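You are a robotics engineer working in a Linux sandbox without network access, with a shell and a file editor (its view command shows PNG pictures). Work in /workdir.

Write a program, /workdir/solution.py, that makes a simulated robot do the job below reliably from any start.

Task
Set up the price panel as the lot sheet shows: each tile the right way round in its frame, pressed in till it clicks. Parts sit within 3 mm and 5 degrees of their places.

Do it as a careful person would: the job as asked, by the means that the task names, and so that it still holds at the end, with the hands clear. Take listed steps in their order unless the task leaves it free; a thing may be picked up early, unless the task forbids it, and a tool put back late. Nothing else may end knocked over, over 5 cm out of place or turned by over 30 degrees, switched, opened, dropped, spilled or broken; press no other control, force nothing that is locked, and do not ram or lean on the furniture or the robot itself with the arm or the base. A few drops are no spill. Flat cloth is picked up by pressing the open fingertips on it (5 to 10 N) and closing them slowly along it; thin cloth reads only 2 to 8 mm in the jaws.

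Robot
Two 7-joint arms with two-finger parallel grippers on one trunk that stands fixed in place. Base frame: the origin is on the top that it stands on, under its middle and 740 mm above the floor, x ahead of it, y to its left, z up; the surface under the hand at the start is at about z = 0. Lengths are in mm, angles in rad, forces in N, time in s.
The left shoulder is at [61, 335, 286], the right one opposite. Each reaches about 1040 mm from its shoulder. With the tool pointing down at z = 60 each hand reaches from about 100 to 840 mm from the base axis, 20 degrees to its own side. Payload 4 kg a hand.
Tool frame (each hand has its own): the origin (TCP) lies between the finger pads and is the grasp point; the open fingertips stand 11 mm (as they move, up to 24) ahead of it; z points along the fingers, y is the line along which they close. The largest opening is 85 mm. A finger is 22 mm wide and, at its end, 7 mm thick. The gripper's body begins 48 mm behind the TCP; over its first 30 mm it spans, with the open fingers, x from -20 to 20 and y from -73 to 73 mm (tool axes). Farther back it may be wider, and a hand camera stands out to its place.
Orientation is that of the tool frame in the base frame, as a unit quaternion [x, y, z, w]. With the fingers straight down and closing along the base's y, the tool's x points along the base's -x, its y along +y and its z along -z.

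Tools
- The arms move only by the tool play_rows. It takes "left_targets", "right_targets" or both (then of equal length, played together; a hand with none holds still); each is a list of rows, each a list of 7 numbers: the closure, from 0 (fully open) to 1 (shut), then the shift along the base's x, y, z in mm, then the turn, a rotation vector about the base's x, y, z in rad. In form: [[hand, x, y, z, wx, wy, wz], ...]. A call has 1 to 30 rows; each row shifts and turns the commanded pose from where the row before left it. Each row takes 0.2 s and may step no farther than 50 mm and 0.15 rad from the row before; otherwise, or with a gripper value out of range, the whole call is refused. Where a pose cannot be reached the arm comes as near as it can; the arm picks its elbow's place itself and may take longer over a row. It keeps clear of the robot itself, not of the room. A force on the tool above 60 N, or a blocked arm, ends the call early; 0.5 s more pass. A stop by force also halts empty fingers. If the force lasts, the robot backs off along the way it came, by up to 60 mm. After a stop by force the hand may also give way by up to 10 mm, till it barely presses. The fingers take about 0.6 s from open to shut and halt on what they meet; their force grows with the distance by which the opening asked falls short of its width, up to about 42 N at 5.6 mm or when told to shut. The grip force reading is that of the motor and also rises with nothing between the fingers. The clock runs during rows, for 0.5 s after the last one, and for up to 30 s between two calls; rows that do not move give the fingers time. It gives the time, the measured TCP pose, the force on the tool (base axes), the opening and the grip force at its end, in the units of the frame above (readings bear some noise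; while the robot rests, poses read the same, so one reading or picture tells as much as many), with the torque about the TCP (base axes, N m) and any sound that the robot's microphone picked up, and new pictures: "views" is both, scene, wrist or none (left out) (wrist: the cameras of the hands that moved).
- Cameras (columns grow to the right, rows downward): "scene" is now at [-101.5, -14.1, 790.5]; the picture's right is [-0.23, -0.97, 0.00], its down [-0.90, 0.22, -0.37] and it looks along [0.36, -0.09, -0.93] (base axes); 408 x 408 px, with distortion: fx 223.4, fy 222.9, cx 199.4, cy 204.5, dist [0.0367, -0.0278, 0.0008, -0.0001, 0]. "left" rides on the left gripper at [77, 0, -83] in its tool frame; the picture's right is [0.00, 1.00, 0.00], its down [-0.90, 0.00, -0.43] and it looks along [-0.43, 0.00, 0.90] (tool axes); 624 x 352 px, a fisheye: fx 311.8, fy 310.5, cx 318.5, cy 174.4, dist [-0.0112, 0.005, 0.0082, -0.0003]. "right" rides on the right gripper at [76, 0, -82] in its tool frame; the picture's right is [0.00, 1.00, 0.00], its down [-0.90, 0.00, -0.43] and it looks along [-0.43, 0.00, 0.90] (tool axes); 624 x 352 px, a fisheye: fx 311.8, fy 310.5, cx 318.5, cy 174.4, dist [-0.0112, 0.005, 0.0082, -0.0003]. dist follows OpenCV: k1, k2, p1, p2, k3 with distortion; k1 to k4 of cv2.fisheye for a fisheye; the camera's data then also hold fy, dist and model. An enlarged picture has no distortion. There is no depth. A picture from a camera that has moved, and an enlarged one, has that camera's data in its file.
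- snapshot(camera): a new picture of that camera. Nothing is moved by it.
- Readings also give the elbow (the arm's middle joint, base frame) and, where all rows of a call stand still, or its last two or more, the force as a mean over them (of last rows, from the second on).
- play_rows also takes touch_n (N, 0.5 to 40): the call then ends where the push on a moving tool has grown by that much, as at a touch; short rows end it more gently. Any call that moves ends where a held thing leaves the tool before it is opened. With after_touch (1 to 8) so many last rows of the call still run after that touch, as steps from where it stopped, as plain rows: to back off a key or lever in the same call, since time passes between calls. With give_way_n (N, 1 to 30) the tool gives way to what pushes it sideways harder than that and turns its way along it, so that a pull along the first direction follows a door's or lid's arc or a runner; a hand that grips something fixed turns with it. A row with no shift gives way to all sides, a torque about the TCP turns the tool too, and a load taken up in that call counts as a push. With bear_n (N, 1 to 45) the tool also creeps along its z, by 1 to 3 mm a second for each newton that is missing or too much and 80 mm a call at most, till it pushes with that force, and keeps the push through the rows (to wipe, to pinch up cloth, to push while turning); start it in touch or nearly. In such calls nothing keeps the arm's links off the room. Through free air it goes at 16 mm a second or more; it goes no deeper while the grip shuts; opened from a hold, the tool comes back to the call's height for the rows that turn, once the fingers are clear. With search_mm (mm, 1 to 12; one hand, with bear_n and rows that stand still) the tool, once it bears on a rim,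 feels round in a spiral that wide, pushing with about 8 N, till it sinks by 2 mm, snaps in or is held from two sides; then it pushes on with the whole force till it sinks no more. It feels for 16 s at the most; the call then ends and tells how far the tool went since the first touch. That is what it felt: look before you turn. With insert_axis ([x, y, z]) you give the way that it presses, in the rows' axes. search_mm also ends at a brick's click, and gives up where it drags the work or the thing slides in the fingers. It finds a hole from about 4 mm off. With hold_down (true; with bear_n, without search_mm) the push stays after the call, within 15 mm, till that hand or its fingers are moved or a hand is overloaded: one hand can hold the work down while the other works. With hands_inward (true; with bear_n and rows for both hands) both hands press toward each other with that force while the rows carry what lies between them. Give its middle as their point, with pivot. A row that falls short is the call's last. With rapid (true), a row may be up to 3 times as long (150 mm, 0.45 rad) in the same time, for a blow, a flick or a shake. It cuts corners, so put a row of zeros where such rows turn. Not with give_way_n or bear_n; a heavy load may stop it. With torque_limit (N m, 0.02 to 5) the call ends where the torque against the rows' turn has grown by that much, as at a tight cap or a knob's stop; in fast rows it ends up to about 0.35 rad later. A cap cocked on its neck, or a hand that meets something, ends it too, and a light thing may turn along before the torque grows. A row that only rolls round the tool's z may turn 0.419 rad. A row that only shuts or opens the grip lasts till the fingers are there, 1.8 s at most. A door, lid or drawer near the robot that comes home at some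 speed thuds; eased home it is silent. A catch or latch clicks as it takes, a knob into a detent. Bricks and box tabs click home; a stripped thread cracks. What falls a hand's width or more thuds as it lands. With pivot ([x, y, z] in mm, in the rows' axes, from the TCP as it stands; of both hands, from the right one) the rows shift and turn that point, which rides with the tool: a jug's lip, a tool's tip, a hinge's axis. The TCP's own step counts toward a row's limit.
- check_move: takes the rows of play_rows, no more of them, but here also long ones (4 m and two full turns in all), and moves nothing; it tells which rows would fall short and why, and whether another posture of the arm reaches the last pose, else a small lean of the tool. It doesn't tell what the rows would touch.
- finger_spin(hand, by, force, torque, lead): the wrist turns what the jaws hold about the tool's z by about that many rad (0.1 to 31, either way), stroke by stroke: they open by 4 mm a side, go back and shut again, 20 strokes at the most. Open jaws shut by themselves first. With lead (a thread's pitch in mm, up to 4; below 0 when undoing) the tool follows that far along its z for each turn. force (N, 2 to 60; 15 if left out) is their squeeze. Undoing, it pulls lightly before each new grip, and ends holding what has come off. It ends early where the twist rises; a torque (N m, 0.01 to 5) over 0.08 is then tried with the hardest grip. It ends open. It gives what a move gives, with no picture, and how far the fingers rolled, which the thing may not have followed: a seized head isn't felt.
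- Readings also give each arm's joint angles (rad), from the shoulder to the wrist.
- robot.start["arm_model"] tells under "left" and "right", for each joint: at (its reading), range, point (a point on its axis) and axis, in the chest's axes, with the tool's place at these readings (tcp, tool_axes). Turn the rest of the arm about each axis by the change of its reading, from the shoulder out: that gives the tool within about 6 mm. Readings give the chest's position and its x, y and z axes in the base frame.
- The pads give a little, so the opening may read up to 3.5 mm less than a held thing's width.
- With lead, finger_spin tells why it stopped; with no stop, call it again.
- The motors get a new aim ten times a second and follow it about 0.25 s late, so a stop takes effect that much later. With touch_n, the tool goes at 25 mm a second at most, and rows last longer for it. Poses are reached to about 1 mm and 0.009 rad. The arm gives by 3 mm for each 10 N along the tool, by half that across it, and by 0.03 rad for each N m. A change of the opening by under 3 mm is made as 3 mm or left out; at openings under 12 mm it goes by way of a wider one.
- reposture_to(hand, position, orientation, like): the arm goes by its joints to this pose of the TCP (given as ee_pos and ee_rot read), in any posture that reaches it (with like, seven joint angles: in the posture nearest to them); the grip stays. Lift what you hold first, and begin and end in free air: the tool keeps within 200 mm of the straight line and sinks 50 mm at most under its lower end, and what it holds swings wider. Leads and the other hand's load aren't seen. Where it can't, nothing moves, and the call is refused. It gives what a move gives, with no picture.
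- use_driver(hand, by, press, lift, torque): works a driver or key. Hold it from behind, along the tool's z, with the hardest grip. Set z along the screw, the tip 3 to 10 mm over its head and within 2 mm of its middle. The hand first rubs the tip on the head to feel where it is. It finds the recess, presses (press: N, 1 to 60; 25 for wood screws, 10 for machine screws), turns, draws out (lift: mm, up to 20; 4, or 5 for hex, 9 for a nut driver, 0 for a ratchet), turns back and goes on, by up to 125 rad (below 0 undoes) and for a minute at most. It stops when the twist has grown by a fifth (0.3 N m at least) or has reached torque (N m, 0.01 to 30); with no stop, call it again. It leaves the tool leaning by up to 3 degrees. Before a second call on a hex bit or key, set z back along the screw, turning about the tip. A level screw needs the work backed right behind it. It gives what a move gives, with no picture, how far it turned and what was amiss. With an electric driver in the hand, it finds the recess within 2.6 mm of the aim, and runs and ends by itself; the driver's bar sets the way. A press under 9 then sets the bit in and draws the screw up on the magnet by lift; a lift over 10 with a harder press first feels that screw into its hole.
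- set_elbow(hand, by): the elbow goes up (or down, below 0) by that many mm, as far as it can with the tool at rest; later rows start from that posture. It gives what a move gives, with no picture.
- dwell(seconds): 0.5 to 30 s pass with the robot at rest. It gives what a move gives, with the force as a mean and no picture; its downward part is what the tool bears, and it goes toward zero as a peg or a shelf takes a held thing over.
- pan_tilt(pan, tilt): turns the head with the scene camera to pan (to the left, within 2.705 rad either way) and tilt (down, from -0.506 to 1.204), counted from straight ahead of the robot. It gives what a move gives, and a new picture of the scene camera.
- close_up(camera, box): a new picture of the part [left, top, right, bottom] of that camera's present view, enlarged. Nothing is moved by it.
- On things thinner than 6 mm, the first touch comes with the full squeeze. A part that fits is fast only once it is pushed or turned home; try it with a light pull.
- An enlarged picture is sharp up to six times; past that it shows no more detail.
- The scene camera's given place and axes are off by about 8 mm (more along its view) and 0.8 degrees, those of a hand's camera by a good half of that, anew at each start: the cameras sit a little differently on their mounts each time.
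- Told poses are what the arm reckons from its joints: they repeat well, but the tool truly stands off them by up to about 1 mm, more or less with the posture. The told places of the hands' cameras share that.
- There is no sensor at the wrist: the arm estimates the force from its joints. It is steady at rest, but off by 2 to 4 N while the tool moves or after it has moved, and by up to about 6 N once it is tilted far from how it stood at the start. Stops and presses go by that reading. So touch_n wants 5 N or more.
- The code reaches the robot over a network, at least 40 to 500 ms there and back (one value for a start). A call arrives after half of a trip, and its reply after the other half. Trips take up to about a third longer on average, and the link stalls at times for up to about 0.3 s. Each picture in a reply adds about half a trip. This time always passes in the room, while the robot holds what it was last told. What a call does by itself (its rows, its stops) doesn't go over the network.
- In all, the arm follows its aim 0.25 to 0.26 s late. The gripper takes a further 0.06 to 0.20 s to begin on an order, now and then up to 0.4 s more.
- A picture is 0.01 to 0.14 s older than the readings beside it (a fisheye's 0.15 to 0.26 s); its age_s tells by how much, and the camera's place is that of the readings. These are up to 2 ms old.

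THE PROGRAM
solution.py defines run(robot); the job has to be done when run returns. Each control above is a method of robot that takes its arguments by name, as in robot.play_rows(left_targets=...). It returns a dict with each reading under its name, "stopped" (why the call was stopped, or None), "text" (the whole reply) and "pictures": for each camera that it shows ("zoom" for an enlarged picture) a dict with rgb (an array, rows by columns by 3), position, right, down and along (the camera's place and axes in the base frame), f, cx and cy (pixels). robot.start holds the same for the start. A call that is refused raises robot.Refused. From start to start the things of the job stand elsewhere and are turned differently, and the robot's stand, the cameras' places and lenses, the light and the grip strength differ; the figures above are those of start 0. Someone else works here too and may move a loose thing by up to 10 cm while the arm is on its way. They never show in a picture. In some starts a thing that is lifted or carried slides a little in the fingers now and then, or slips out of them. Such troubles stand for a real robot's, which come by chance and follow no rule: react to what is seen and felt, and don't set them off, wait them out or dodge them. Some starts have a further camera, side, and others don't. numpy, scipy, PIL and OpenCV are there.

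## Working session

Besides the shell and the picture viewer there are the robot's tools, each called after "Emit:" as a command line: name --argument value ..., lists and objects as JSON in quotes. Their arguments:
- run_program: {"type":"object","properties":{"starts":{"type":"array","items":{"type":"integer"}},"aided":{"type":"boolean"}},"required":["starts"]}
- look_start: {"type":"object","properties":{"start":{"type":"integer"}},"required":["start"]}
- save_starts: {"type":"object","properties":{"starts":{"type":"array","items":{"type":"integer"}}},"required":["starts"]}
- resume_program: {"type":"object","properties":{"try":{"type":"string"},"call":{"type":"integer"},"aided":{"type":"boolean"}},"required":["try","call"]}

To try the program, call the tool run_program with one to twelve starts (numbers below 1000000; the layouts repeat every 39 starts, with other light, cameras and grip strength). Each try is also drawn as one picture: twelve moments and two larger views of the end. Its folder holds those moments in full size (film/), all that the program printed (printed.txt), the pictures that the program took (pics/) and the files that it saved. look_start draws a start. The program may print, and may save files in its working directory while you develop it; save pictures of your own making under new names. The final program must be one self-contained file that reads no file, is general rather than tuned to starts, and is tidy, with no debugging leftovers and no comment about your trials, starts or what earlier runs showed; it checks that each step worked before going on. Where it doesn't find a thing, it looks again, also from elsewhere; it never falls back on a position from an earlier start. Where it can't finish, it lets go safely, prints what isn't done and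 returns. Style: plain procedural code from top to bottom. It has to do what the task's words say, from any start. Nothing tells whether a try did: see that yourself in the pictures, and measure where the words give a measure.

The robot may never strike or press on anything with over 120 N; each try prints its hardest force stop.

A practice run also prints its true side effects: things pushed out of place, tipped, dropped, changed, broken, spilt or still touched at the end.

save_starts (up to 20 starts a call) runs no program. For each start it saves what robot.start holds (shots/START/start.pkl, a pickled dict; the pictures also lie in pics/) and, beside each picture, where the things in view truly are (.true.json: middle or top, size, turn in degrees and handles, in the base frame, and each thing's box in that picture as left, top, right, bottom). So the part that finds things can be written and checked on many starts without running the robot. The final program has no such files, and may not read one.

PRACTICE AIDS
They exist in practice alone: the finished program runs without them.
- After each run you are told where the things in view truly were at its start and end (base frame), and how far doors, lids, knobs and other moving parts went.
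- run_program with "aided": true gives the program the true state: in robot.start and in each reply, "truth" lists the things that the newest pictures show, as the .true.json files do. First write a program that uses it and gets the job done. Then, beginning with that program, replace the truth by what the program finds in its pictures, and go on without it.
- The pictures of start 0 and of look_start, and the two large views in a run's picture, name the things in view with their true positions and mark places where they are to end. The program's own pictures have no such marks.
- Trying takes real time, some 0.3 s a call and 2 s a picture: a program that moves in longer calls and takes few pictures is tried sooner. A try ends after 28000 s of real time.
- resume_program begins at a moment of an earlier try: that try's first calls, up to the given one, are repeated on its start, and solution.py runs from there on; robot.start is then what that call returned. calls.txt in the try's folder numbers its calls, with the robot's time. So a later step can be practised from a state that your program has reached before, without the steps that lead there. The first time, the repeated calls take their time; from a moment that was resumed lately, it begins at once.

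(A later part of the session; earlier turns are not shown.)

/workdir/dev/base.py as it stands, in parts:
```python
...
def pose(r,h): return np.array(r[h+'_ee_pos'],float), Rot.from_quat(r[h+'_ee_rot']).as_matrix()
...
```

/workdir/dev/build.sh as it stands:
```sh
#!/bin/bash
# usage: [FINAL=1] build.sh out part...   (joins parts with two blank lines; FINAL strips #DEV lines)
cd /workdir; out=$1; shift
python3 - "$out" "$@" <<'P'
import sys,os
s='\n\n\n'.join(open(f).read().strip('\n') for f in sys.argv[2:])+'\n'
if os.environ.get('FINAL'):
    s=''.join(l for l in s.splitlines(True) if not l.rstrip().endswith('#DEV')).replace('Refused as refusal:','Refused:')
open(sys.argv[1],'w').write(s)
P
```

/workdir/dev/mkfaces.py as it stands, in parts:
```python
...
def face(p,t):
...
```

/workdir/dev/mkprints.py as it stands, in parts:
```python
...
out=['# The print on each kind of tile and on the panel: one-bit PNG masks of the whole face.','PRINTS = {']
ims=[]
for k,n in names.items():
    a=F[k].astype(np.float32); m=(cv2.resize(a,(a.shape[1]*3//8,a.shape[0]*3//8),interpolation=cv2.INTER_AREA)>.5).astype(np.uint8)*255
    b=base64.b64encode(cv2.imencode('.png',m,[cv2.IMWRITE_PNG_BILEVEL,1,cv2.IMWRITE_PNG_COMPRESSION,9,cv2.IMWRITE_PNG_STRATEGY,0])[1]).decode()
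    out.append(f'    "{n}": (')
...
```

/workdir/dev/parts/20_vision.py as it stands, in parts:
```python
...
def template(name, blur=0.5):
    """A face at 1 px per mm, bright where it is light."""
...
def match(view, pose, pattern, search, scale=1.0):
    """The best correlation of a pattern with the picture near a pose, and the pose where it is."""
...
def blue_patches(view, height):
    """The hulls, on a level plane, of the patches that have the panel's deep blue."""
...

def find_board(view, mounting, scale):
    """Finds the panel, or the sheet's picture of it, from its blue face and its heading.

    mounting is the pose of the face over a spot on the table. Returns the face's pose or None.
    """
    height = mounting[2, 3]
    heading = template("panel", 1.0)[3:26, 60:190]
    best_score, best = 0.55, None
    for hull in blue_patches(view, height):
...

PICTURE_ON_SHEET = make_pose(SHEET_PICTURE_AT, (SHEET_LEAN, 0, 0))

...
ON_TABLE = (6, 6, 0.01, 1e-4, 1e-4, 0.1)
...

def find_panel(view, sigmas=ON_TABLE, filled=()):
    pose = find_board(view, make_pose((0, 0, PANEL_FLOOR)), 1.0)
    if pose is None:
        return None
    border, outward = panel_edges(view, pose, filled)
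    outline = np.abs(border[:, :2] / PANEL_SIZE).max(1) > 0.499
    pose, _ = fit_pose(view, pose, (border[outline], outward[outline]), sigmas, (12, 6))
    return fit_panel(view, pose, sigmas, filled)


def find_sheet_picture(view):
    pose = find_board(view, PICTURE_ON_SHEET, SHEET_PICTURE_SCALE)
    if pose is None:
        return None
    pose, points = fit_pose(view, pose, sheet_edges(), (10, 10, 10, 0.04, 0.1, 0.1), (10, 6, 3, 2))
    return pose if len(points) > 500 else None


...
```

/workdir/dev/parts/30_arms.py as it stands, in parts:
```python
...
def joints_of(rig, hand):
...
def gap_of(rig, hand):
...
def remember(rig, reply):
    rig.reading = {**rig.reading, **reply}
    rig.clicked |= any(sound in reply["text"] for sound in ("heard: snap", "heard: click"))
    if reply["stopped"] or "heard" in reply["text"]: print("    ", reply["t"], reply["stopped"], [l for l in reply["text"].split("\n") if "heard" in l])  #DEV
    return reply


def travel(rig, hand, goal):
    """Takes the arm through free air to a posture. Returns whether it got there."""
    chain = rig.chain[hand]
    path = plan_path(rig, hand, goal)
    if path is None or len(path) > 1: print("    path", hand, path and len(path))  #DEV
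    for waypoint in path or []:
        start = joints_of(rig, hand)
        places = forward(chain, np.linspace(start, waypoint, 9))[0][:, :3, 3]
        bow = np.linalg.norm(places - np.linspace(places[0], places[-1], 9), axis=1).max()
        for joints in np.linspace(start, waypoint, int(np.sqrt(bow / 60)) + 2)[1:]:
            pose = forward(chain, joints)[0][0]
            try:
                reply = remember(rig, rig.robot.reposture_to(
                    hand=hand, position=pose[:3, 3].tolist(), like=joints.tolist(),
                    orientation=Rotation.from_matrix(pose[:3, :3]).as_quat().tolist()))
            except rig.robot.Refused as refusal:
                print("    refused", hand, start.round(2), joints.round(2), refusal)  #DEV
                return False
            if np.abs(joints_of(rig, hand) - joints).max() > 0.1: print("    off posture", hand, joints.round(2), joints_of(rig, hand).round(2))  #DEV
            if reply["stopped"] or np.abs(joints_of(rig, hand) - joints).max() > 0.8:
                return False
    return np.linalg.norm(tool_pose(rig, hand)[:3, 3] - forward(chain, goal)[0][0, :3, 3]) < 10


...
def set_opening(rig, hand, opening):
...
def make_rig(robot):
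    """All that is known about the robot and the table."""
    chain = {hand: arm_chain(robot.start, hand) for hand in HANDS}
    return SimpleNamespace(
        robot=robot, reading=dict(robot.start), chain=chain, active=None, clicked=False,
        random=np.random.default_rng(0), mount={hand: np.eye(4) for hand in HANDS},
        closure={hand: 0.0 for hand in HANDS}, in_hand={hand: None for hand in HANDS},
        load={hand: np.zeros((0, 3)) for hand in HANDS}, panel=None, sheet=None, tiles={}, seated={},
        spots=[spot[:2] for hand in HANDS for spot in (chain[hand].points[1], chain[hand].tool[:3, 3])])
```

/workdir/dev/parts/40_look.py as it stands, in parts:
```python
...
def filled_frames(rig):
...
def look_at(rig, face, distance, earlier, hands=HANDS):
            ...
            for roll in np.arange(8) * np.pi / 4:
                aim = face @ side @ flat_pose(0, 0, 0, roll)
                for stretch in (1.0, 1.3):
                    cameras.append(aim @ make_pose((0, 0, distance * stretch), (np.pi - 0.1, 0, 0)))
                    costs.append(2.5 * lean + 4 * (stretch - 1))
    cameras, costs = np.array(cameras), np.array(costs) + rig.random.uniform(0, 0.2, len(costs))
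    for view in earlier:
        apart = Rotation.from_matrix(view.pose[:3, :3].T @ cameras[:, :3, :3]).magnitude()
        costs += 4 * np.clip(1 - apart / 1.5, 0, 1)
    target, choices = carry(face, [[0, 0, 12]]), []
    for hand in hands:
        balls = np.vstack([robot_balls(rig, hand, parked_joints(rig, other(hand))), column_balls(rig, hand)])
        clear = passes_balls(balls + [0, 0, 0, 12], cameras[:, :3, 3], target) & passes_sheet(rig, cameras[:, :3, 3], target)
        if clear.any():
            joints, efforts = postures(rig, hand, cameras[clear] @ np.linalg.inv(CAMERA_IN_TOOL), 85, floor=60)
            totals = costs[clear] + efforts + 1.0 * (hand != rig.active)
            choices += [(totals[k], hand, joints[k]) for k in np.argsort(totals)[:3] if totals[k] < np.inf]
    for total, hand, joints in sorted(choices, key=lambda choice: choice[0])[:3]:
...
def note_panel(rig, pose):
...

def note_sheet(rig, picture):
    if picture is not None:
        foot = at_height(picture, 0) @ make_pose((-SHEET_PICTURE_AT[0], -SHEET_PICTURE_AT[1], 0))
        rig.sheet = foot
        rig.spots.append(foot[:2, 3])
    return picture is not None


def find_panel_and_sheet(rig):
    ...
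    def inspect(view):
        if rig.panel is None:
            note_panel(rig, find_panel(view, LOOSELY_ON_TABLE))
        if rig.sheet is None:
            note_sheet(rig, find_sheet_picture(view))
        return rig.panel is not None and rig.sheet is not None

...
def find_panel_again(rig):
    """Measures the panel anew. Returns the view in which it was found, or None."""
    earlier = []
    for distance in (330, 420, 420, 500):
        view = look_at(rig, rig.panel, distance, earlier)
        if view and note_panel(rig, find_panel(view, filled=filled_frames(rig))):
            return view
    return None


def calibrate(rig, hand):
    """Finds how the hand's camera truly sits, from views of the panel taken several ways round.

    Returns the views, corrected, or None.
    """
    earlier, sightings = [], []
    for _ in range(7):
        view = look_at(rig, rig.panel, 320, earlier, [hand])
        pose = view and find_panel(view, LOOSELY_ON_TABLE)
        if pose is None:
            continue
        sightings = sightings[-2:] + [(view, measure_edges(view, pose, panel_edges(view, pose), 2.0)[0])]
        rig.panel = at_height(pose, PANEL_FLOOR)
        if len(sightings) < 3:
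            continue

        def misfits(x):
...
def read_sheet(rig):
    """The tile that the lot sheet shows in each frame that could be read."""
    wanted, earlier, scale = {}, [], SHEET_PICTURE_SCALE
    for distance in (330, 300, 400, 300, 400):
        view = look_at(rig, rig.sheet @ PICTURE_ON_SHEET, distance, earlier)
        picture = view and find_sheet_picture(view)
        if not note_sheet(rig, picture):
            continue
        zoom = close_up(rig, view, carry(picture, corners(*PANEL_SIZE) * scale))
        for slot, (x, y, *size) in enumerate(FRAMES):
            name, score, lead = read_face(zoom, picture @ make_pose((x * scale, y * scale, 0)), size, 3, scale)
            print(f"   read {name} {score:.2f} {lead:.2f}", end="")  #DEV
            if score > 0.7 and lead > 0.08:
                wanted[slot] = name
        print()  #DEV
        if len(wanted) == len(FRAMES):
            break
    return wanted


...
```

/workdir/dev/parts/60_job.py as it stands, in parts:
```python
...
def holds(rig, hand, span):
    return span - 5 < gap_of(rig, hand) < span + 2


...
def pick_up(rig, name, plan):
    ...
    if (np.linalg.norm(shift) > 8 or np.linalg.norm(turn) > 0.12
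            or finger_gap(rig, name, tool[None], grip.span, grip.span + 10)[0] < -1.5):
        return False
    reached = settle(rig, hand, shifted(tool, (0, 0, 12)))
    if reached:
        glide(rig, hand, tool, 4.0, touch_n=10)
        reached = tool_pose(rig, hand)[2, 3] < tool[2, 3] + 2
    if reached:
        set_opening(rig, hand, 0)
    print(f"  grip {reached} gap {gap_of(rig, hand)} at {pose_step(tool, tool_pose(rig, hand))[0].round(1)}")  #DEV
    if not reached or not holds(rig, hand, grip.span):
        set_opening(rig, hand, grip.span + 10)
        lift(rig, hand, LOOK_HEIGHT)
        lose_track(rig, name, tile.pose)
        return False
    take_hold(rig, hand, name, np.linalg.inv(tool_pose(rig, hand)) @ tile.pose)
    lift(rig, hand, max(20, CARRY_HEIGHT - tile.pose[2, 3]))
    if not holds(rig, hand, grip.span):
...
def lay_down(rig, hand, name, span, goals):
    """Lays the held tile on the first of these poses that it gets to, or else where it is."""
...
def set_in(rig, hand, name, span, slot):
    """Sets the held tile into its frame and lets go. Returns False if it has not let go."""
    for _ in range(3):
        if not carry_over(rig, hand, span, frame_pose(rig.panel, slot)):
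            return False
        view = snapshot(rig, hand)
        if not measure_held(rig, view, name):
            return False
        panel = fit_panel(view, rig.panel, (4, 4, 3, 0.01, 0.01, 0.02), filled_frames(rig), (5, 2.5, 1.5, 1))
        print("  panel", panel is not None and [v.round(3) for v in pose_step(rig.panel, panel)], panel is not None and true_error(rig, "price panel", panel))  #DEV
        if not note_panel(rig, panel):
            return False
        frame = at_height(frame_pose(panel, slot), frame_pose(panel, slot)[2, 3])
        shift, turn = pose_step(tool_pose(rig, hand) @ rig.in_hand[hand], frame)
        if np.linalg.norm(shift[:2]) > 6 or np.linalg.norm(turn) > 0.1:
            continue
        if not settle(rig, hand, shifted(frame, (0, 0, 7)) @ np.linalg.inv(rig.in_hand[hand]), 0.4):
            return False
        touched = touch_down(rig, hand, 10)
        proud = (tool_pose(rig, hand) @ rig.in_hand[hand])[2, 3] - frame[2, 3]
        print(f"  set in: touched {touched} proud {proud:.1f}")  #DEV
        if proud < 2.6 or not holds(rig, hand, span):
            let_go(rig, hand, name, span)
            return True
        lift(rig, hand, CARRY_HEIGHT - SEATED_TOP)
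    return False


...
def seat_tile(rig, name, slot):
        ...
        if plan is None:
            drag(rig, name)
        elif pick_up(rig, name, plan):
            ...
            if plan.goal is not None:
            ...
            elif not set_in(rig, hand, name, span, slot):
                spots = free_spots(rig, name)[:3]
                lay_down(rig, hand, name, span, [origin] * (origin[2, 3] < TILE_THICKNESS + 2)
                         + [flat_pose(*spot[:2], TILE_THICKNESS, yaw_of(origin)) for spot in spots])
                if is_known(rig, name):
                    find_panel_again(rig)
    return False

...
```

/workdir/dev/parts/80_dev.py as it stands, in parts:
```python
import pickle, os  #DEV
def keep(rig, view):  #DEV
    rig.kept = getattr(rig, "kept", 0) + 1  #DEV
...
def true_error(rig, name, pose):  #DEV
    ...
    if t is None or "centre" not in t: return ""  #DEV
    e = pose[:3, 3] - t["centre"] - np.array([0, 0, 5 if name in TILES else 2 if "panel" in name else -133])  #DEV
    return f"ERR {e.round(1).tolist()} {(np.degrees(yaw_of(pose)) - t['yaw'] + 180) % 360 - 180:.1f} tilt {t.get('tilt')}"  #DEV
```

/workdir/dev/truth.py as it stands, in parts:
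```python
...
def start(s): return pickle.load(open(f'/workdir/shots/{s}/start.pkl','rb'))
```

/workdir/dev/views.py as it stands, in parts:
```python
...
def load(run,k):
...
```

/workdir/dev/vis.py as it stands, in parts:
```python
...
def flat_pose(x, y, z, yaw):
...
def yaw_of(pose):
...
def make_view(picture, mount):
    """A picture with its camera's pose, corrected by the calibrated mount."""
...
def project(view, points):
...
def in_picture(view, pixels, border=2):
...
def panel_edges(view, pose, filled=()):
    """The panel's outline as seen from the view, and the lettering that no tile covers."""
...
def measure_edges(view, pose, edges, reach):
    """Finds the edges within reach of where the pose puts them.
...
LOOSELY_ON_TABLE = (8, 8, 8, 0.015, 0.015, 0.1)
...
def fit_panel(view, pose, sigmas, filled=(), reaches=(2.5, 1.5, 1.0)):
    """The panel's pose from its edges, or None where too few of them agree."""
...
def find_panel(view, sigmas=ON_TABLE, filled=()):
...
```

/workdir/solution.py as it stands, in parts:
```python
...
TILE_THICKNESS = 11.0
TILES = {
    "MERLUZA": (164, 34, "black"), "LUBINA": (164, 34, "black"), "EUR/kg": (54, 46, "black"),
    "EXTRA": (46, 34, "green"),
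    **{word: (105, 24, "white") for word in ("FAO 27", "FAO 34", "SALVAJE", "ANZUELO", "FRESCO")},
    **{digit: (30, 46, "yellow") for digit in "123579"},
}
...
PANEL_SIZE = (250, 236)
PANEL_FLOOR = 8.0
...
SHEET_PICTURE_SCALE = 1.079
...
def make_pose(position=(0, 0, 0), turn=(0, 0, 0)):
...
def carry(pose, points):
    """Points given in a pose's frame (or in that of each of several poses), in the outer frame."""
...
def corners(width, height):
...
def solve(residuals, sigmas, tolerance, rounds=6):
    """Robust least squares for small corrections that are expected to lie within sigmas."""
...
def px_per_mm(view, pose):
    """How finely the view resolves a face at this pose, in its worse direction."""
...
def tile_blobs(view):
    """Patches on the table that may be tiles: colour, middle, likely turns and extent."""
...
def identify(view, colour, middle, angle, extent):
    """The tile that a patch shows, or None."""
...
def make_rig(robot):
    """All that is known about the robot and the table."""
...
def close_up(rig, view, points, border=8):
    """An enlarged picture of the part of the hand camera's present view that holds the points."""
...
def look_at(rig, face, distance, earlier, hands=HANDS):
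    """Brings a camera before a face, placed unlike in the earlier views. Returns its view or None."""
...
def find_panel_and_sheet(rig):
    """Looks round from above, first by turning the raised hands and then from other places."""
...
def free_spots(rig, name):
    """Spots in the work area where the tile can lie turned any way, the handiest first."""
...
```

```bash
cd /workdir; cat > /tmp/cal2.py <<'EOF'
import sys; sys.path.insert(0,'dev')
from views import *
S=pickle.load(open('runs/005_start0/shots.pkl','rb'))
print([(t,list(r['pictures'])) for t,r in S])
P=flat_pose(297,-178,8,np.radians(-87))
for t,r in S:
    for c,p in r['pictures'].items():
        if c=='scene': continue
        v=make_view(p,np.eye(4))
        if not in_picture(v,project(v,P[None,:3,3])).all(): continue
        q=find_panel(v,LOOSELY_ON_TABLE)
        if q is None: q=fit_panel(v,P,LOOSELY_ON_TABLE,reaches=(10,6,3,1.5,1))
        if q is None: continue
        e=measure_edges(v,q,panel_edges(v,q),1.5)[0](v,q)
        print(t,c,v.pose[:3,3].round(),q[:3,3].round(2),round(np.degrees(yaw_of(q)),2),q[:2,2].round(4),'mad',round(float(np.median(abs(e-np.median(e)))),2))
EOF
python /tmp/cal2.py; cat dev/mkpanel.py | head -50
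```

```text
[('v line caught tile', ['left']), ('z line caught tile', ['zoom']), ('v wild caught tile', ['left']), ('z wild caught tile', ['zoom']), ('v fresh tile', ['left']), ('z fresh tile', ['zoom']), ('v northern zone tile', ['left']), ('z northern zone tile', ['zoom']), ('v hake tile', ['left']), ('z hake tile', ['zoom']), ('v sea bass tile', ['left']), ('z sea bass tile', ['zoom']), ('v central zone tile', ['left']), ('z central zone tile', ['zoom']), ('v sheet', ['left']), ('z sheet', ['zoom']), ('v sheet', ['left']), ('z sheet', ['zoom']), ('v pole', ['left']), ('v pole', ['left']), ('v grade tile', ['right']), ('z grade tile', ['zoom']), ('v unit tile', ['right']), ('z unit tile', ['zoom']), ('v number one tile', ['right']), ('z number one tile', ['zoom']), ('v number three tile', ['right']), ('z number three tile', ['zoom']), ('v number nine tile', ['right']), ('z number nine tile', ['zoom']), ('v number seven tile', ['right']), ('z number seven tile', ['zoom']), ('v number two tile', ['right']), ('z number two tile', ['zoom']), ('v panel', ['right']), ('z panel', ['zoom']), ('v panel', ['right']), ('z panel', ['zoom']), ('v panel', ['right']), ('z panel', ['zoom']), ('v panel', ['right']), ('z panel', ['zoom']), ('v panel', ['right']), ('z panel', ['zoom']), ('v panel', ['right']), ('z panel', ['zoom'])]
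v line caught tile left [430. 120. 272.] [ 299.81 -179.39    2.51] -87.03 [-0.004 -0.009] mad 0.27
v wild caught tile left [414.  23. 272.] [ 299.34 -178.06    3.85] -87.03 [-0.004 -0.009] mad 0.24
v fresh tile left [322. 113. 273.] [ 300.03 -178.32    3.03] -87.01 [-0.003 -0.011] mad 0.26
v hake tile left [244.  73. 272.] [ 300.53 -177.39    4.8 ] -86.98 [-0.004 -0.009] mad 0.25
v sea bass tile left [175.  90. 343.] [ 300.01 -176.21    4.22] -87.0 [-0.004 -0.014] mad 0.34
v central zone tile left [175. 260. 342.] [ 300.71 -177.33    3.71] -86.88 [-0.004 -0.016] mad 0.39
v sheet left [175. 260. 342.] [ 301.21 -177.35    3.79] -86.82 [-0.004 -0.015] mad 0.34
v pole left [135. 295. 385.] [ 300.09 -180.59    7.78] -86.71 [-0.003 -0.009] mad 0.36
v grade tile right [ 476. -464.  271.] [ 290.37 -178.26   -3.03] -86.47 [-0.002 -0.   ] mad 0.32
v unit tile right [ 385. -385.  271.] [ 291.46 -177.43   -3.22] -86.54 [-0.004 -0.003] mad 0.29
v number one tile right [ 286. -438.  271.] [ 291.08 -175.31   -3.45] -86.54 [-0.003 -0.003] mad 0.32
v number three tile right [ 264. -520.  271.] [ 290.29 -173.97   -2.14] -86.54 [-0.001 -0.004] mad 0.34
v number nine tile right [ 223. -361.  271.] [ 292.65 -175.29   -2.72] -86.5 [-0.004 -0.001] mad 0.3
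v number seven tile right [ 179. -440.  361.] [ 291.63 -174.91   -0.02] -86.57 [-0.006  0.007] mad 0.47
v number two tile right [ 133. -575.  361.] [ 289.83 -172.04   -1.35] -86.62 [-0.005  0.004] mad 0.44
v panel right [ 336. -178.  335.] [ 295.02 -177.56   -5.62] -86.41 [-0.006 -0.007] mad 0.29
z panel zoom [ 336. -178.  335.] [ 295.   -177.27   -5.72] -86.46 [-0.003 -0.005] mad 0.08
v panel right [ 208. -177.  277.] [ 300.8  -177.86   -4.6 ] -86.43 [-0.003 -0.002] mad 0.29
z panel zoom [ 208. -177.  277.] [ 300.88 -177.75   -4.68] -86.41 [-0.001  0.001] mad 0.13
v panel right [ 296. -267.  276.] [ 296.38 -173.07   -4.78] -86.47 [-0.001  0.002] mad 0.26
z panel zoom [ 296. -267.  276.] [ 296.46 -173.03   -4.87] -86.42 [-0.001  0.   ] mad 0.11
v panel right [ 385. -182.  277.] [ 291.49 -177.54   -5.03] -86.42 [-0.002  0.001] mad 0.25
z panel zoom [ 385. -182.  277.] [ 291.54 -177.51   -4.95] -86.38 [-0.002  0.001] mad 0.1
v panel right [296. -89. 277.] [ 296.06 -182.19   -5.01] -86.42 [-0.001 -0.   ] mad 0.26
z panel zoom [296. -89. 277.] [ 296.03 -182.19   -4.83] -86.41 [-0.001  0.   ] mad 0.11
v panel right [ 296. -138.  336.] [ 296.46 -179.27   -5.74] -86.48 [ 0.008 -0.004] mad 0.28
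z panel zoom [ 296. -138.  336.] [ 296.32 -179.18   -5.81] -86.47 [ 0.005 -0.001] mad 0.07
import sys; sys.path.insert(0,'dev')
from off import *
sh=pickle.load(open('runs/005_start0/shots.pkl','rb'))
Z=[r['pictures']['zoom'] for t,r in sh if t=='z panel']
def quad(rgb,white=False):
    o=rgb.astype(np.float32); b=o[...,2]-o[...,0]
    f=o[...,0] if white else b
    d=ndi.binary_fill_holes(b>45); lab,n=ndi.label(d); d=lab==np.argmax(np.bincount(lab.ravel())[1:])+1
    hull=cv2.convexHull(np.argwhere(d)[:,::-1].astype(np.float32))
    q=cv2.approxPolyN(hull,4)[0].astype(float)
    for it in range(3):
        L=[]
        for i in range(4):
            a,b=q[i],q[(i+1)%4]; e=(b-a)/np.linalg.norm(b-a); n=np.array([e[1],-e[0]])
            B=a+np.linspace(.17,.83,100)[:,None]*(b-a); off=np.arange(-4,4.01,.1)
            pr=ndi.map_coordinates(f,(B[:,None]+off[None,:,None]*n).transpose(2,0,1)[::-1],order=3)
            g=ndi.gaussian_filter1d(np.abs(np.gradient(ndi.gaussian_filter1d(pr,3,0),axis=1)),4,1)
            P=B+off[np.argmax(g,1)][:,None]*n
            vx,vy,x0,y0=cv2.fitLine(P.astype(np.float32),cv2.DIST_HUBER,0,.01,.01)[:,0]
            L.append(np.array([vy,-vx,vx*y0-vy*x0]))
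        q=np.array([np.cross(L[i-1],L[i]) for i in range(4)]); q=q[:,:2]/q[:,2:]
    return q
C=np.array([[-125,118,6],[125,118,6],[125,-118,6],[-125,-118,6.]])
s=8
outs=[]
for k in (0,5):
    p=Z[k]; q=quad(p['rgb']); e=proj(p,place(C,[297,-178,np.radians(-87)]))
    q=np.array([q[np.argmin(np.linalg.norm(q-x,axis=1))] for x in e])
    print(np.linalg.norm(q-np.roll(q,1,0),axis=1)*342.5/p['f'])
    H=cv2.getPerspectiveTransform(q.astype(np.float32),np.float32([[0,0],[250*s,0],[250*s,236*s],[0,236*s]])-.5)
    outs.append(cv2.warpPerspective(p['rgb'].astype(np.float32),H,(250*s,236*s),flags=cv2.INTER_CUBIC))
M=np.mean(outs,0); np.save('dev/panel8.npy',M)
p=sh[17][1]['pictures']['zoom']; q=quad(p['rgb'],True); print(q)
c=q.mean(0); q=np.array([q[np.argmax((q-c)@v)] for v in([-1,-1],[1,-1],[1,1],[-1,1])])
for k in (0,):
  H=cv2.getPerspectiveTransform(q.astype(np.float32),np.float32([[0,0],[250*s,0],[250*s,236*s],[0,236*s]])-.5)
  Sx=cv2.warpPerspective(p['rgb'].astype(np.float32),H,(250*s,236*s),flags=cv2.INTER_CUBIC)
np.save('dev/sheet8.npy',Sx); np.save('dev/sheetq.npy',q)
m=ndi.binary_fill_holes(~(Sx[...,2]-Sx[...,0]>55)&(np.pad(np.ones((230*s,244*s),bool),3*s)))
lab,n=ndi.label(ndi.binary_opening(m,iterations=20))
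for i,sl in enumerate(ndi.find_objects(lab)):
    ys,xs=np.nonzero(lab==i+1)
    if len(xs)>500*s*s: print(np.round([xs.mean()/s-125,118-ys.mean()/s,xs.std()*12**.5/s,ys.std()*12**.5/s],1))
cv2.imwrite('/tmp/a.png',cv2.resize(np.hstack([np.clip(M*1.6,0,255),Sx])[...,::-1],None,fx=.45,fy=.45,interpolation=cv2.INTER_AREA))
def mins(pr,off,sign):
    pr=ndi.gaussian_filter1d(pr,1.5); base=ndi.median_filter(pr,60)
    i=[k for k in range(1,len(pr)-1) if pr[k]<pr[k-1] and pr[k]<=pr[k+1] and pr[k]<base[k]-6]
    return np.round(off+sign*(np.array(i)+.5)/s,1)
for y in (76,28,-14,-70): print('y',y,mins(M[int((118-y-3)*s):int((118-y+3)*s),:,2].mean(0),-125,1))
for x in (-95,-60,40,95): print('x',x,mins(M[:,int((125+x-3)*s):int((125+x+3)*s),2].mean(1),118,-1))
```

```bash
cd /workdir; cat > /tmp/exp3.py <<'EOF'
def run(robot):
    rig=make_rig(robot); find_panel_and_sheet(rig)
    T={t['name']:t for t in robot.start['truth']}; out=[]
    rig.spots.append(np.array([100,250.]))
    earlier=[]
    for k in range(2):
        v=look_at(rig,flat_pose(227,152,11,np.radians(-174)),240,earlier,['left'])
        px=project(v,np.array([[227,152,11.]]))[0]
        out.append(robot.close_up(camera='left',box=[int(px[0]-55),int(px[1]-55),int(px[0]+55),int(px[1]+55)])['pictures']['zoom'])
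    pickle.dump(out,open('five.pkl','wb'))
EOF
dev/build.sh solution.py dev/parts/[0-9]* /tmp/exp3.py
cat > /tmp/miss.py <<'EOF'
import sys; sys.path.insert(0,'dev')
from views import *
P=flat_pose(632,-104,11,np.radians(-138))
for k in (3,4,5,6,7,8,10,16):
    v=load('008_start10',k)
    if not in_picture(v,project(v,carry(P,corners(105,24)))).all(): print(k,'out'); continue
    for b in tile_blobs(v):
        if np.linalg.norm(b[1]-P[:2,3])<90: t=identify(v,*b); print(k,b[0],b[1].round(),np.round(b[3]),t and (t.name,round(t.score,2)))
    print(k,'px',px_per_mm(v,P))
EOF
python /tmp/miss.py; python dev/views.py 008_start10 3 4 5 6 7 8 10 16 17
```

```text
3 out
4 out
5 out
6 out
7 white [644. -82.] [61. 25.] None
7 px 0.5357168224872324
8 out
10 out
16 out
```

Emit:
run_program --starts '[10]' --aided true

```text
start 10: the program ran to its end; ended at 29 s after 12 calls; force stops 0; side effects: none; picture: runs/009_start10/film.png
truly, at the start (base frame, mm): price panel middle [400.0, 68.0, 6.0], turned -89.0 degrees; hake tile middle [723.0, 50.0, 6.0], turned 177.0 degrees; grade tile middle [179.0, -244.0, 6.0], turned 116.0 degrees; northern zone tile middle [982.0, 9.0, 6.0], turned -71.0 degrees; wild caught tile middle [632.0, -104.0, 6.0], turned -138.0 degrees; line caught tile middle [833.0, -146.0, 6.0], turned 47.0 degrees; fresh tile middle [605.0, -10.0, 6.0], turned 168.0 degrees; number one tile middle [173.0, -6.0, 6.0], turned 72.0 degrees; number two tile middle [183.0, 217.0, 6.0], turned 93.0 degrees; number nine tile middle [243.0, 25.0, 6.0], turned -177.0 degrees; number five tile middle [227.0, 152.0, 6.0], turned -174.0 degrees; unit tile middle [287.0, -114.0, 6.0], turned -23.0 degrees; lot sheet middle [518.0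, -294.0, 133.0], turned 178.0 degrees; sea bass tile middle [690.0, 125.0, 6.0], turned -180.0 degrees; number seven tile middle [160.0, 120.0, 6.0], turned -178.0 degrees
truly, at the end (base frame, mm): price panel middle [400.0, 68.0, 6.0], turned -89.0 degrees; hake tile middle [723.0, 50.0, 6.0], turned 177.0 degrees; grade tile middle [179.0, -244.0, 6.0], turned 116.0 degrees; northern zone tile middle [982.0, 9.0, 6.0], turned -71.0 degrees; wild caught tile middle [632.0, -104.0, 6.0], turned -138.0 degrees; fresh tile middle [605.0, -10.0, 6.0], turned 168.0 degrees; number one tile middle [173.0, -6.0, 6.0], turned 72.0 degrees; number two tile middle [183.0, 217.0, 6.0], turned 93.0 degrees; number nine tile middle [243.0, 25.0, 6.0], turned -177.0 degrees; number five tile middle [227.0, 152.0, 6.0], turned -174.0 degrees; unit tile middle [287.0, -114.0, 6.0], turned -23.0 degrees; number seven tile middle [160.0, 120.0, 6.0], turned -178.0 degrees; number three tile middle [80.0, 35.0, 6.0], turned 179.0 degrees
[v1][v2]    off posture right [0.   0.   0.   0.4  0.   1.5  2.48] [-0.17  0.01 -0.17  0.39  0.    1.5   2.48]
  look left at [227. 152.  11.] cost 1.5 t=11.9
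[v3]  look left at [227. 152.  11.] cost 1.3 t=28.1
[v4]
```

View /tmp/sheet.png

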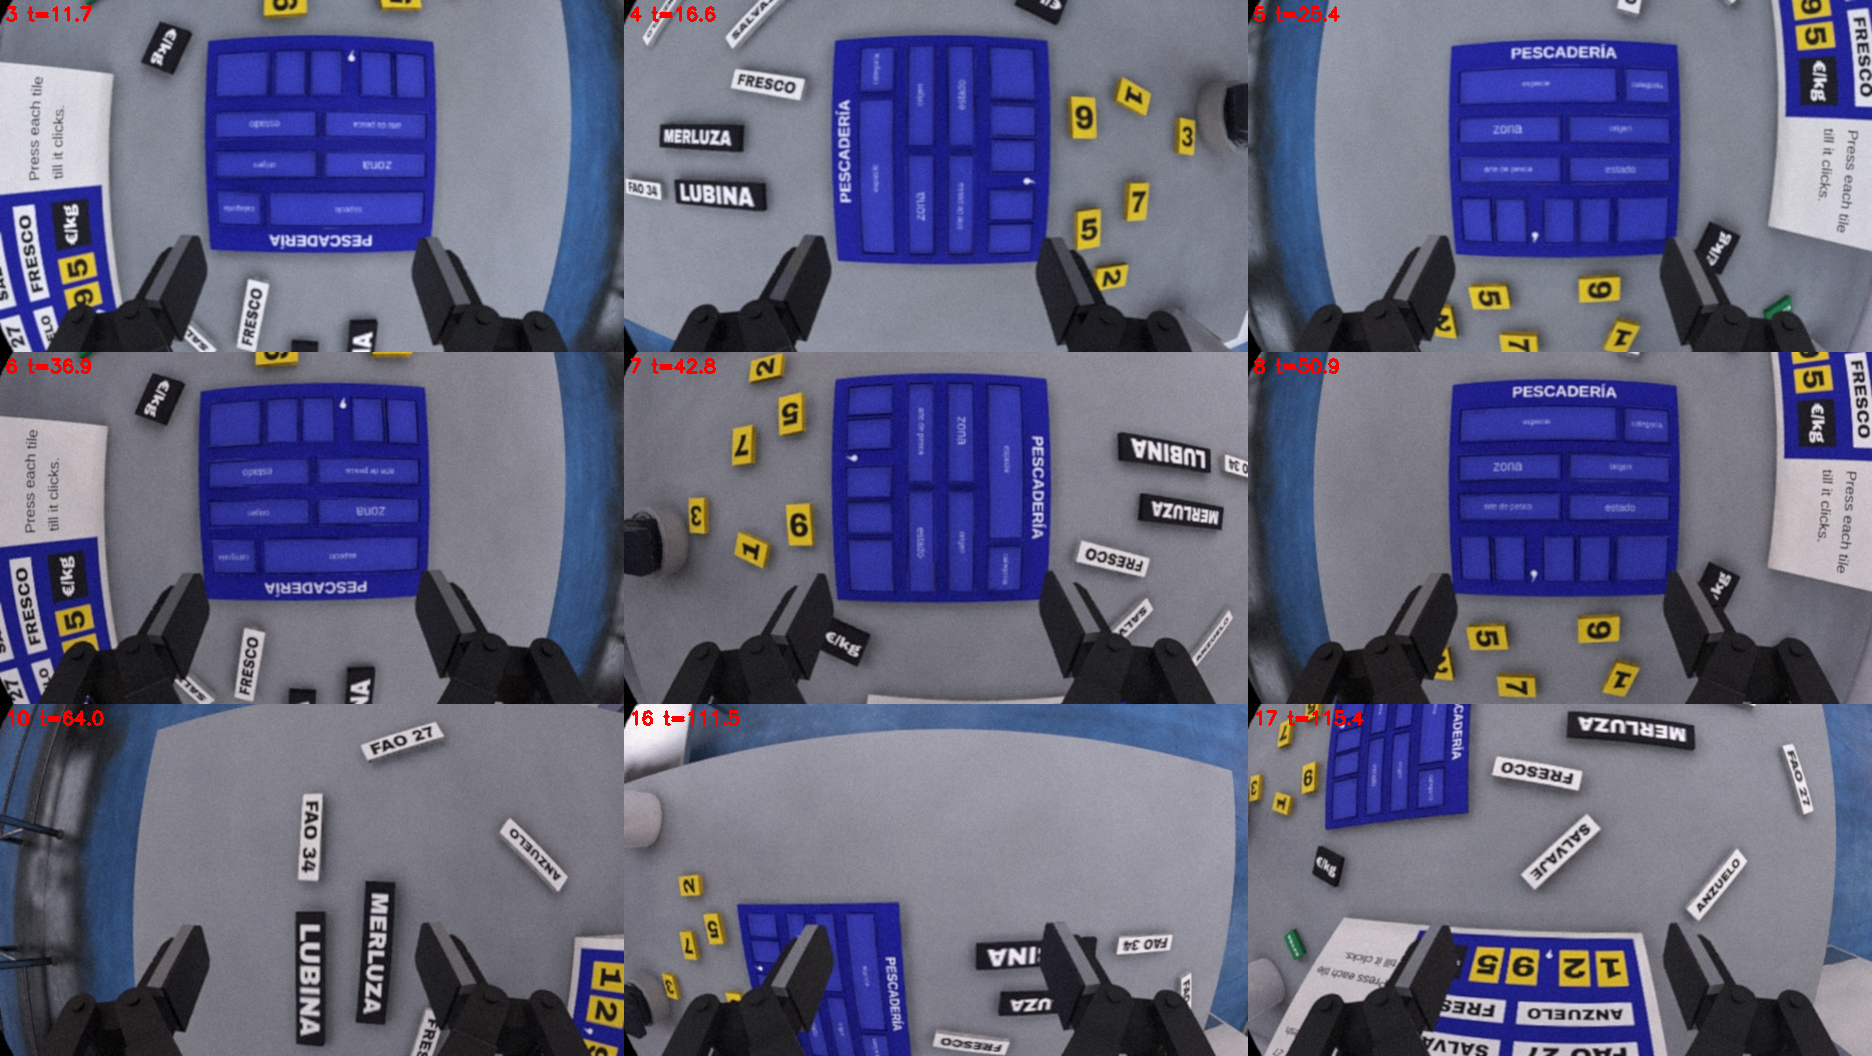

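```bash
cd /workdir; cat > /tmp/five.py <<'EOF'
import sys; sys.path.insert(0,'dev')
from mkfaces import *
A=[face(p,dict(name='number five tile',centre=[227,152,6],yaw=-174,size=[30,46,11])) for p in pickle.load(open('runs/009_start10/five.pkl','rb'))]
F=pickle.load(open('dev/faces8.pkl','rb')); F['number five tile']=np.mean(A,0); pickle.dump(F,open('dev/faces8.pkl','wb'))
S=np.load('dev/sheet8.npy')[...,:2].mean(2); g=S[(118+76-23)*8:(118+76+23)*8,(125+32-15)*8:(125+32+15)*8]
a=np.clip((g-np.median(g[20:40,20:-20]))/(28-np.median(g[20:40,20:-20])),0,1); a[:20]=a[-20:]=0; a[:,:20]=a[:,-20:]=0
for n,x in [('sheet',a)]+[(k,v) for k,v in F.items()]:
    h,w=x.shape; ys,xs=np.nonzero(x>.5); print(n,np.round([xs.min()/8-w/16,(xs.max()+1)/8-w/16,h/16-ys.min()/8,h/16-(ys.max()+1)/8],2))
EOF
python /tmp/five.py; python - <<'EOF'
p='/workdir/dev/mkprints.py'; s=open(p).read()
print('ok')
EOF
python dev/mkprints.py
```

```text
number five tile [30.04 46.01 30.   45.99] ink box [-11.12  10.88  13.25 -13.12] rgb [203.58 176.26  39.93] 27.58847
number five tile [29.98 46.   30.03 46.  ] ink box [-11.12  10.88  13.25 -13.12] rgb [222.91 193.03  43.99] 31.563576
sheet [-11.12  10.75  13.38 -12.75]
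line caught tile [-44.    43.12   5.75  -5.75]
wild caught tile [-43.62  43.38   6.25  -6.12]
fresh tile [-42.88  43.38   6.88  -6.88]
northern zone tile [-42.5   43.25   8.    -8.  ]
hake tile [-67.88  69.     9.12  -9.  ]
sea bass tile [-66.88  68.75  11.62 -11.38]
central zone tile [-42.5   43.75   8.12  -8.12]
grade tile [-19.    19.12   3.62  -3.62]
unit tile [-22.5   22.5    9.62  -9.5 ]
number one tile [ -8.62  10.88  13.   -12.88]
number three tile [-11.    10.88  13.5  -13.38]
number nine tile [-11.25  10.88  13.38 -13.38]
number seven tile [-10.88  10.88  13.   -12.88]
number two tile [-10.75  10.62  13.12 -13.12]
number five tile [-11.12  10.88  13.25 -13.12]
ok
145 lines
```

```bash
cd /workdir; python - <<'EOF'
def sub(p,a,b,n=1):
    s=open(p).read(); assert a in s,(p,a); open(p,'w').write(s.replace(a,b) if n==0 else s.replace(a,b,n))
V='dev/parts/20_vision.py'; A='dev/parts/30_arms.py'; L='dev/parts/40_look.py'; J='dev/parts/60_job.py'
s=open(V).read(); a=s.index("def find_board"); b=s.index("PICTURE_ON_SHEET = ")
s=s[:a]+'''def blue_boards(view, mounting, scale):
    """Poses, in all four turns, at which a board of the panel's shape would fit a blue patch.

    mounting is the pose of the board's face over a spot on the table.
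    """
    height = mounting[2, 3]
    for hull in blue_patches(view, height):
        if len(hull) < 4:
            continue
        quad = cv2.approxPolyN(hull, 4)[0][::-1]
        seen = project(view, np.c_[quad, np.full(4, height)])
        pixel = 1 / px_per_mm(view, make_pose((*quad.mean(0), height)))
        for quarter in range(4):
            ring = np.roll(quad, quarter, 0)
            side = ring[1] - ring[0] + ring[2] - ring[3]
            spot = flat_pose(*ring.mean(0), 0, np.arctan2(side[1], side[0])) @ make_pose((*-mounting[:2, 3], 0))

            def face(x):
                return spot @ flat_pose(x[0], x[1], 0, x[2]) @ mounting

            def misfit(x):
                outline = project(view, carry(face(x), corners(*PANEL_SIZE) * scale))
                return (outline - np.roll(seen, quarter, 0)).ravel() * pixel

            x, error = solve(misfit, [100, 100, 0.7], 8.0)
            if np.median(np.abs(error)) < 18:
                yield face(x)


def find_board(view, mounting, scale, last):
    """Finds the panel, or the sheet's picture of it, by its heading. Returns the face's pose or None."""
    heading, to_heading = template("panel", 1.0)[3:26, 60:190], make_pose((0, 103.5 * scale, 0))
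    best_score, best = 0.55, None
    for guess in [*blue_boards(view, mounting, scale), *([] if last is None else [last])]:
        for turn in (-0.08, -0.04, 0, 0.04, 0.08):
            turned = guess.copy()
            turned[:3, :3] = make_pose(turn=(0, 0, turn))[:3, :3] @ guess[:3, :3]
            score, at = match(view, turned @ to_heading, heading, 22, scale)
            if score > best_score:
                best_score, best = score, at @ np.linalg.inv(to_heading)
    return best


'''+s[b:]
open(V,'w').write(s)
sub(V,'''def find_panel(view, sigmas=ON_TABLE, filled=()):
    pose = find_board(view, make_pose((0, 0, PANEL_FLOOR)), 1.0)''','''def find_panel(view, last, sigmas=ON_TABLE, filled=()):
    pose = find_board(view, make_pose((0, 0, PANEL_FLOOR)), 1.0, last)''')
sub(V,'''def find_sheet_picture(view):
    pose = find_board(view, PICTURE_ON_SHEET, SHEET_PICTURE_SCALE)''','''def find_sheet_picture(view, last):
    pose = find_board(view, PICTURE_ON_SHEET, SHEET_PICTURE_SCALE, last)''')
sub(L,"find_panel(view, LOOSELY_ON_TABLE))","find_panel(view, None, LOOSELY_ON_TABLE))")
sub(L,"note_sheet(rig, find_sheet_picture(view))","note_sheet(rig, find_sheet_picture(view, None))")
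sub(L,"view and find_panel(view, LOOSELY_ON_TABLE)","view and find_panel(view, rig.panel, LOOSELY_ON_TABLE)")
sub(L,"view and find_sheet_picture(view)","view and find_sheet_picture(view, rig.sheet @ PICTURE_ON_SHEET)")
sub(L,"note_panel(rig, find_panel(view, filled=filled_frames(rig)))","sees_panel(rig, view)",0)
sub(J,"note_panel(rig, find_panel(view, filled=filled_frames(rig)))","sees_panel(rig, view)",0)
sub(L,"def note_sheet(rig, picture):",'''def sees_panel(rig, view):
    """Whether the view shows the panel. If so, its pose is brought up to date."""
    return note_panel(rig, find_panel(view, rig.panel, ON_TABLE, filled_frames(rig)))


def note_sheet(rig, picture):''')
sub(L,'''        costs += 4 * np.clip(1 - apart / 1.5, 0, 1)
''','''        away = np.linalg.norm(cameras[:, :3, 3] - view.pose[:3, 3], axis=1) / distance
        costs += 4 * np.clip(1 - apart / 1.4, 0, 1) + 4 * np.clip(1 - away / 0.6, 0, 1)
''')
sub(L,"for distance in (330, 300, 400, 300, 400):","for distance in (360, 320, 420, 320, 420):")
sub(A,'''    rig.clicked |=''','''    rig.slipped |= "left the tool" in (reply["stopped"] or "")
    rig.clicked |=''')
sub(A,"active=None, clicked=False,","active=None, clicked=False, slipped=False,")
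sub(A,'''if reply["stopped"] or "heard" in reply["text"]: print("    ", reply["t"], reply["stopped"], [l''','''if (reply["stopped"] and "as much as was asked" not in reply["stopped"]) or "heard" in reply["text"]: print("    ", reply["t"], reply["stopped"], [l''')
sub(A,'''np.abs(joints_of(rig, hand) - joints).max() > 0.1: print''','''np.abs(joints_of(rig, hand) - joints).max() > 0.3: print''')
sub(J,"return span - 5 < gap_of(rig, hand) < span + 2","return not rig.slipped and span - 5 < gap_of(rig, hand) < span + 2")
sub(J,"        set_opening(rig, hand, 0)\n    print(f\"  grip","        rig.slipped = False\n        set_opening(rig, hand, 0)\n    print(f\"  grip")
sub(J,"if proud < 2.6 or","if proud < 5 or")
sub(J,'''                spots = free_spots(rig, name)[:3]
                lay_down(rig, hand, name, span, [origin] * (origin[2, 3] < TILE_THICKNESS + 2)
                         + [flat_pose(*spot[:2], TILE_THICKNESS, yaw_of(origin)) for spot in spots])
''','''                spots = [origin[:3, 3]] if origin[2, 3] < TILE_THICKNESS + 2 else []
                spots += list(free_spots(rig, name)[:3])
                lay_down(rig, hand, name, span, [flat_pose(x, y, TILE_THICKNESS, yaw_of(origin)) for x, y, _ in spots])
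''')
sub('dev/parts/80_dev.py',"5 if name in TILES else 2","(5 if t['centre'][2] == 6 else 5.5) if name in TILES else 2")
sub('dev/parts/80_dev.py',"import pickle, os  #DEV","import pickle, os  #DEV\nnp.set_printoptions(suppress=True, linewidth=200, legacy='1.25')  #DEV")
EOF
dev/build.sh solution.py dev/parts/[0-9]*; python -c "import solution"
```

```text
(no output)
```

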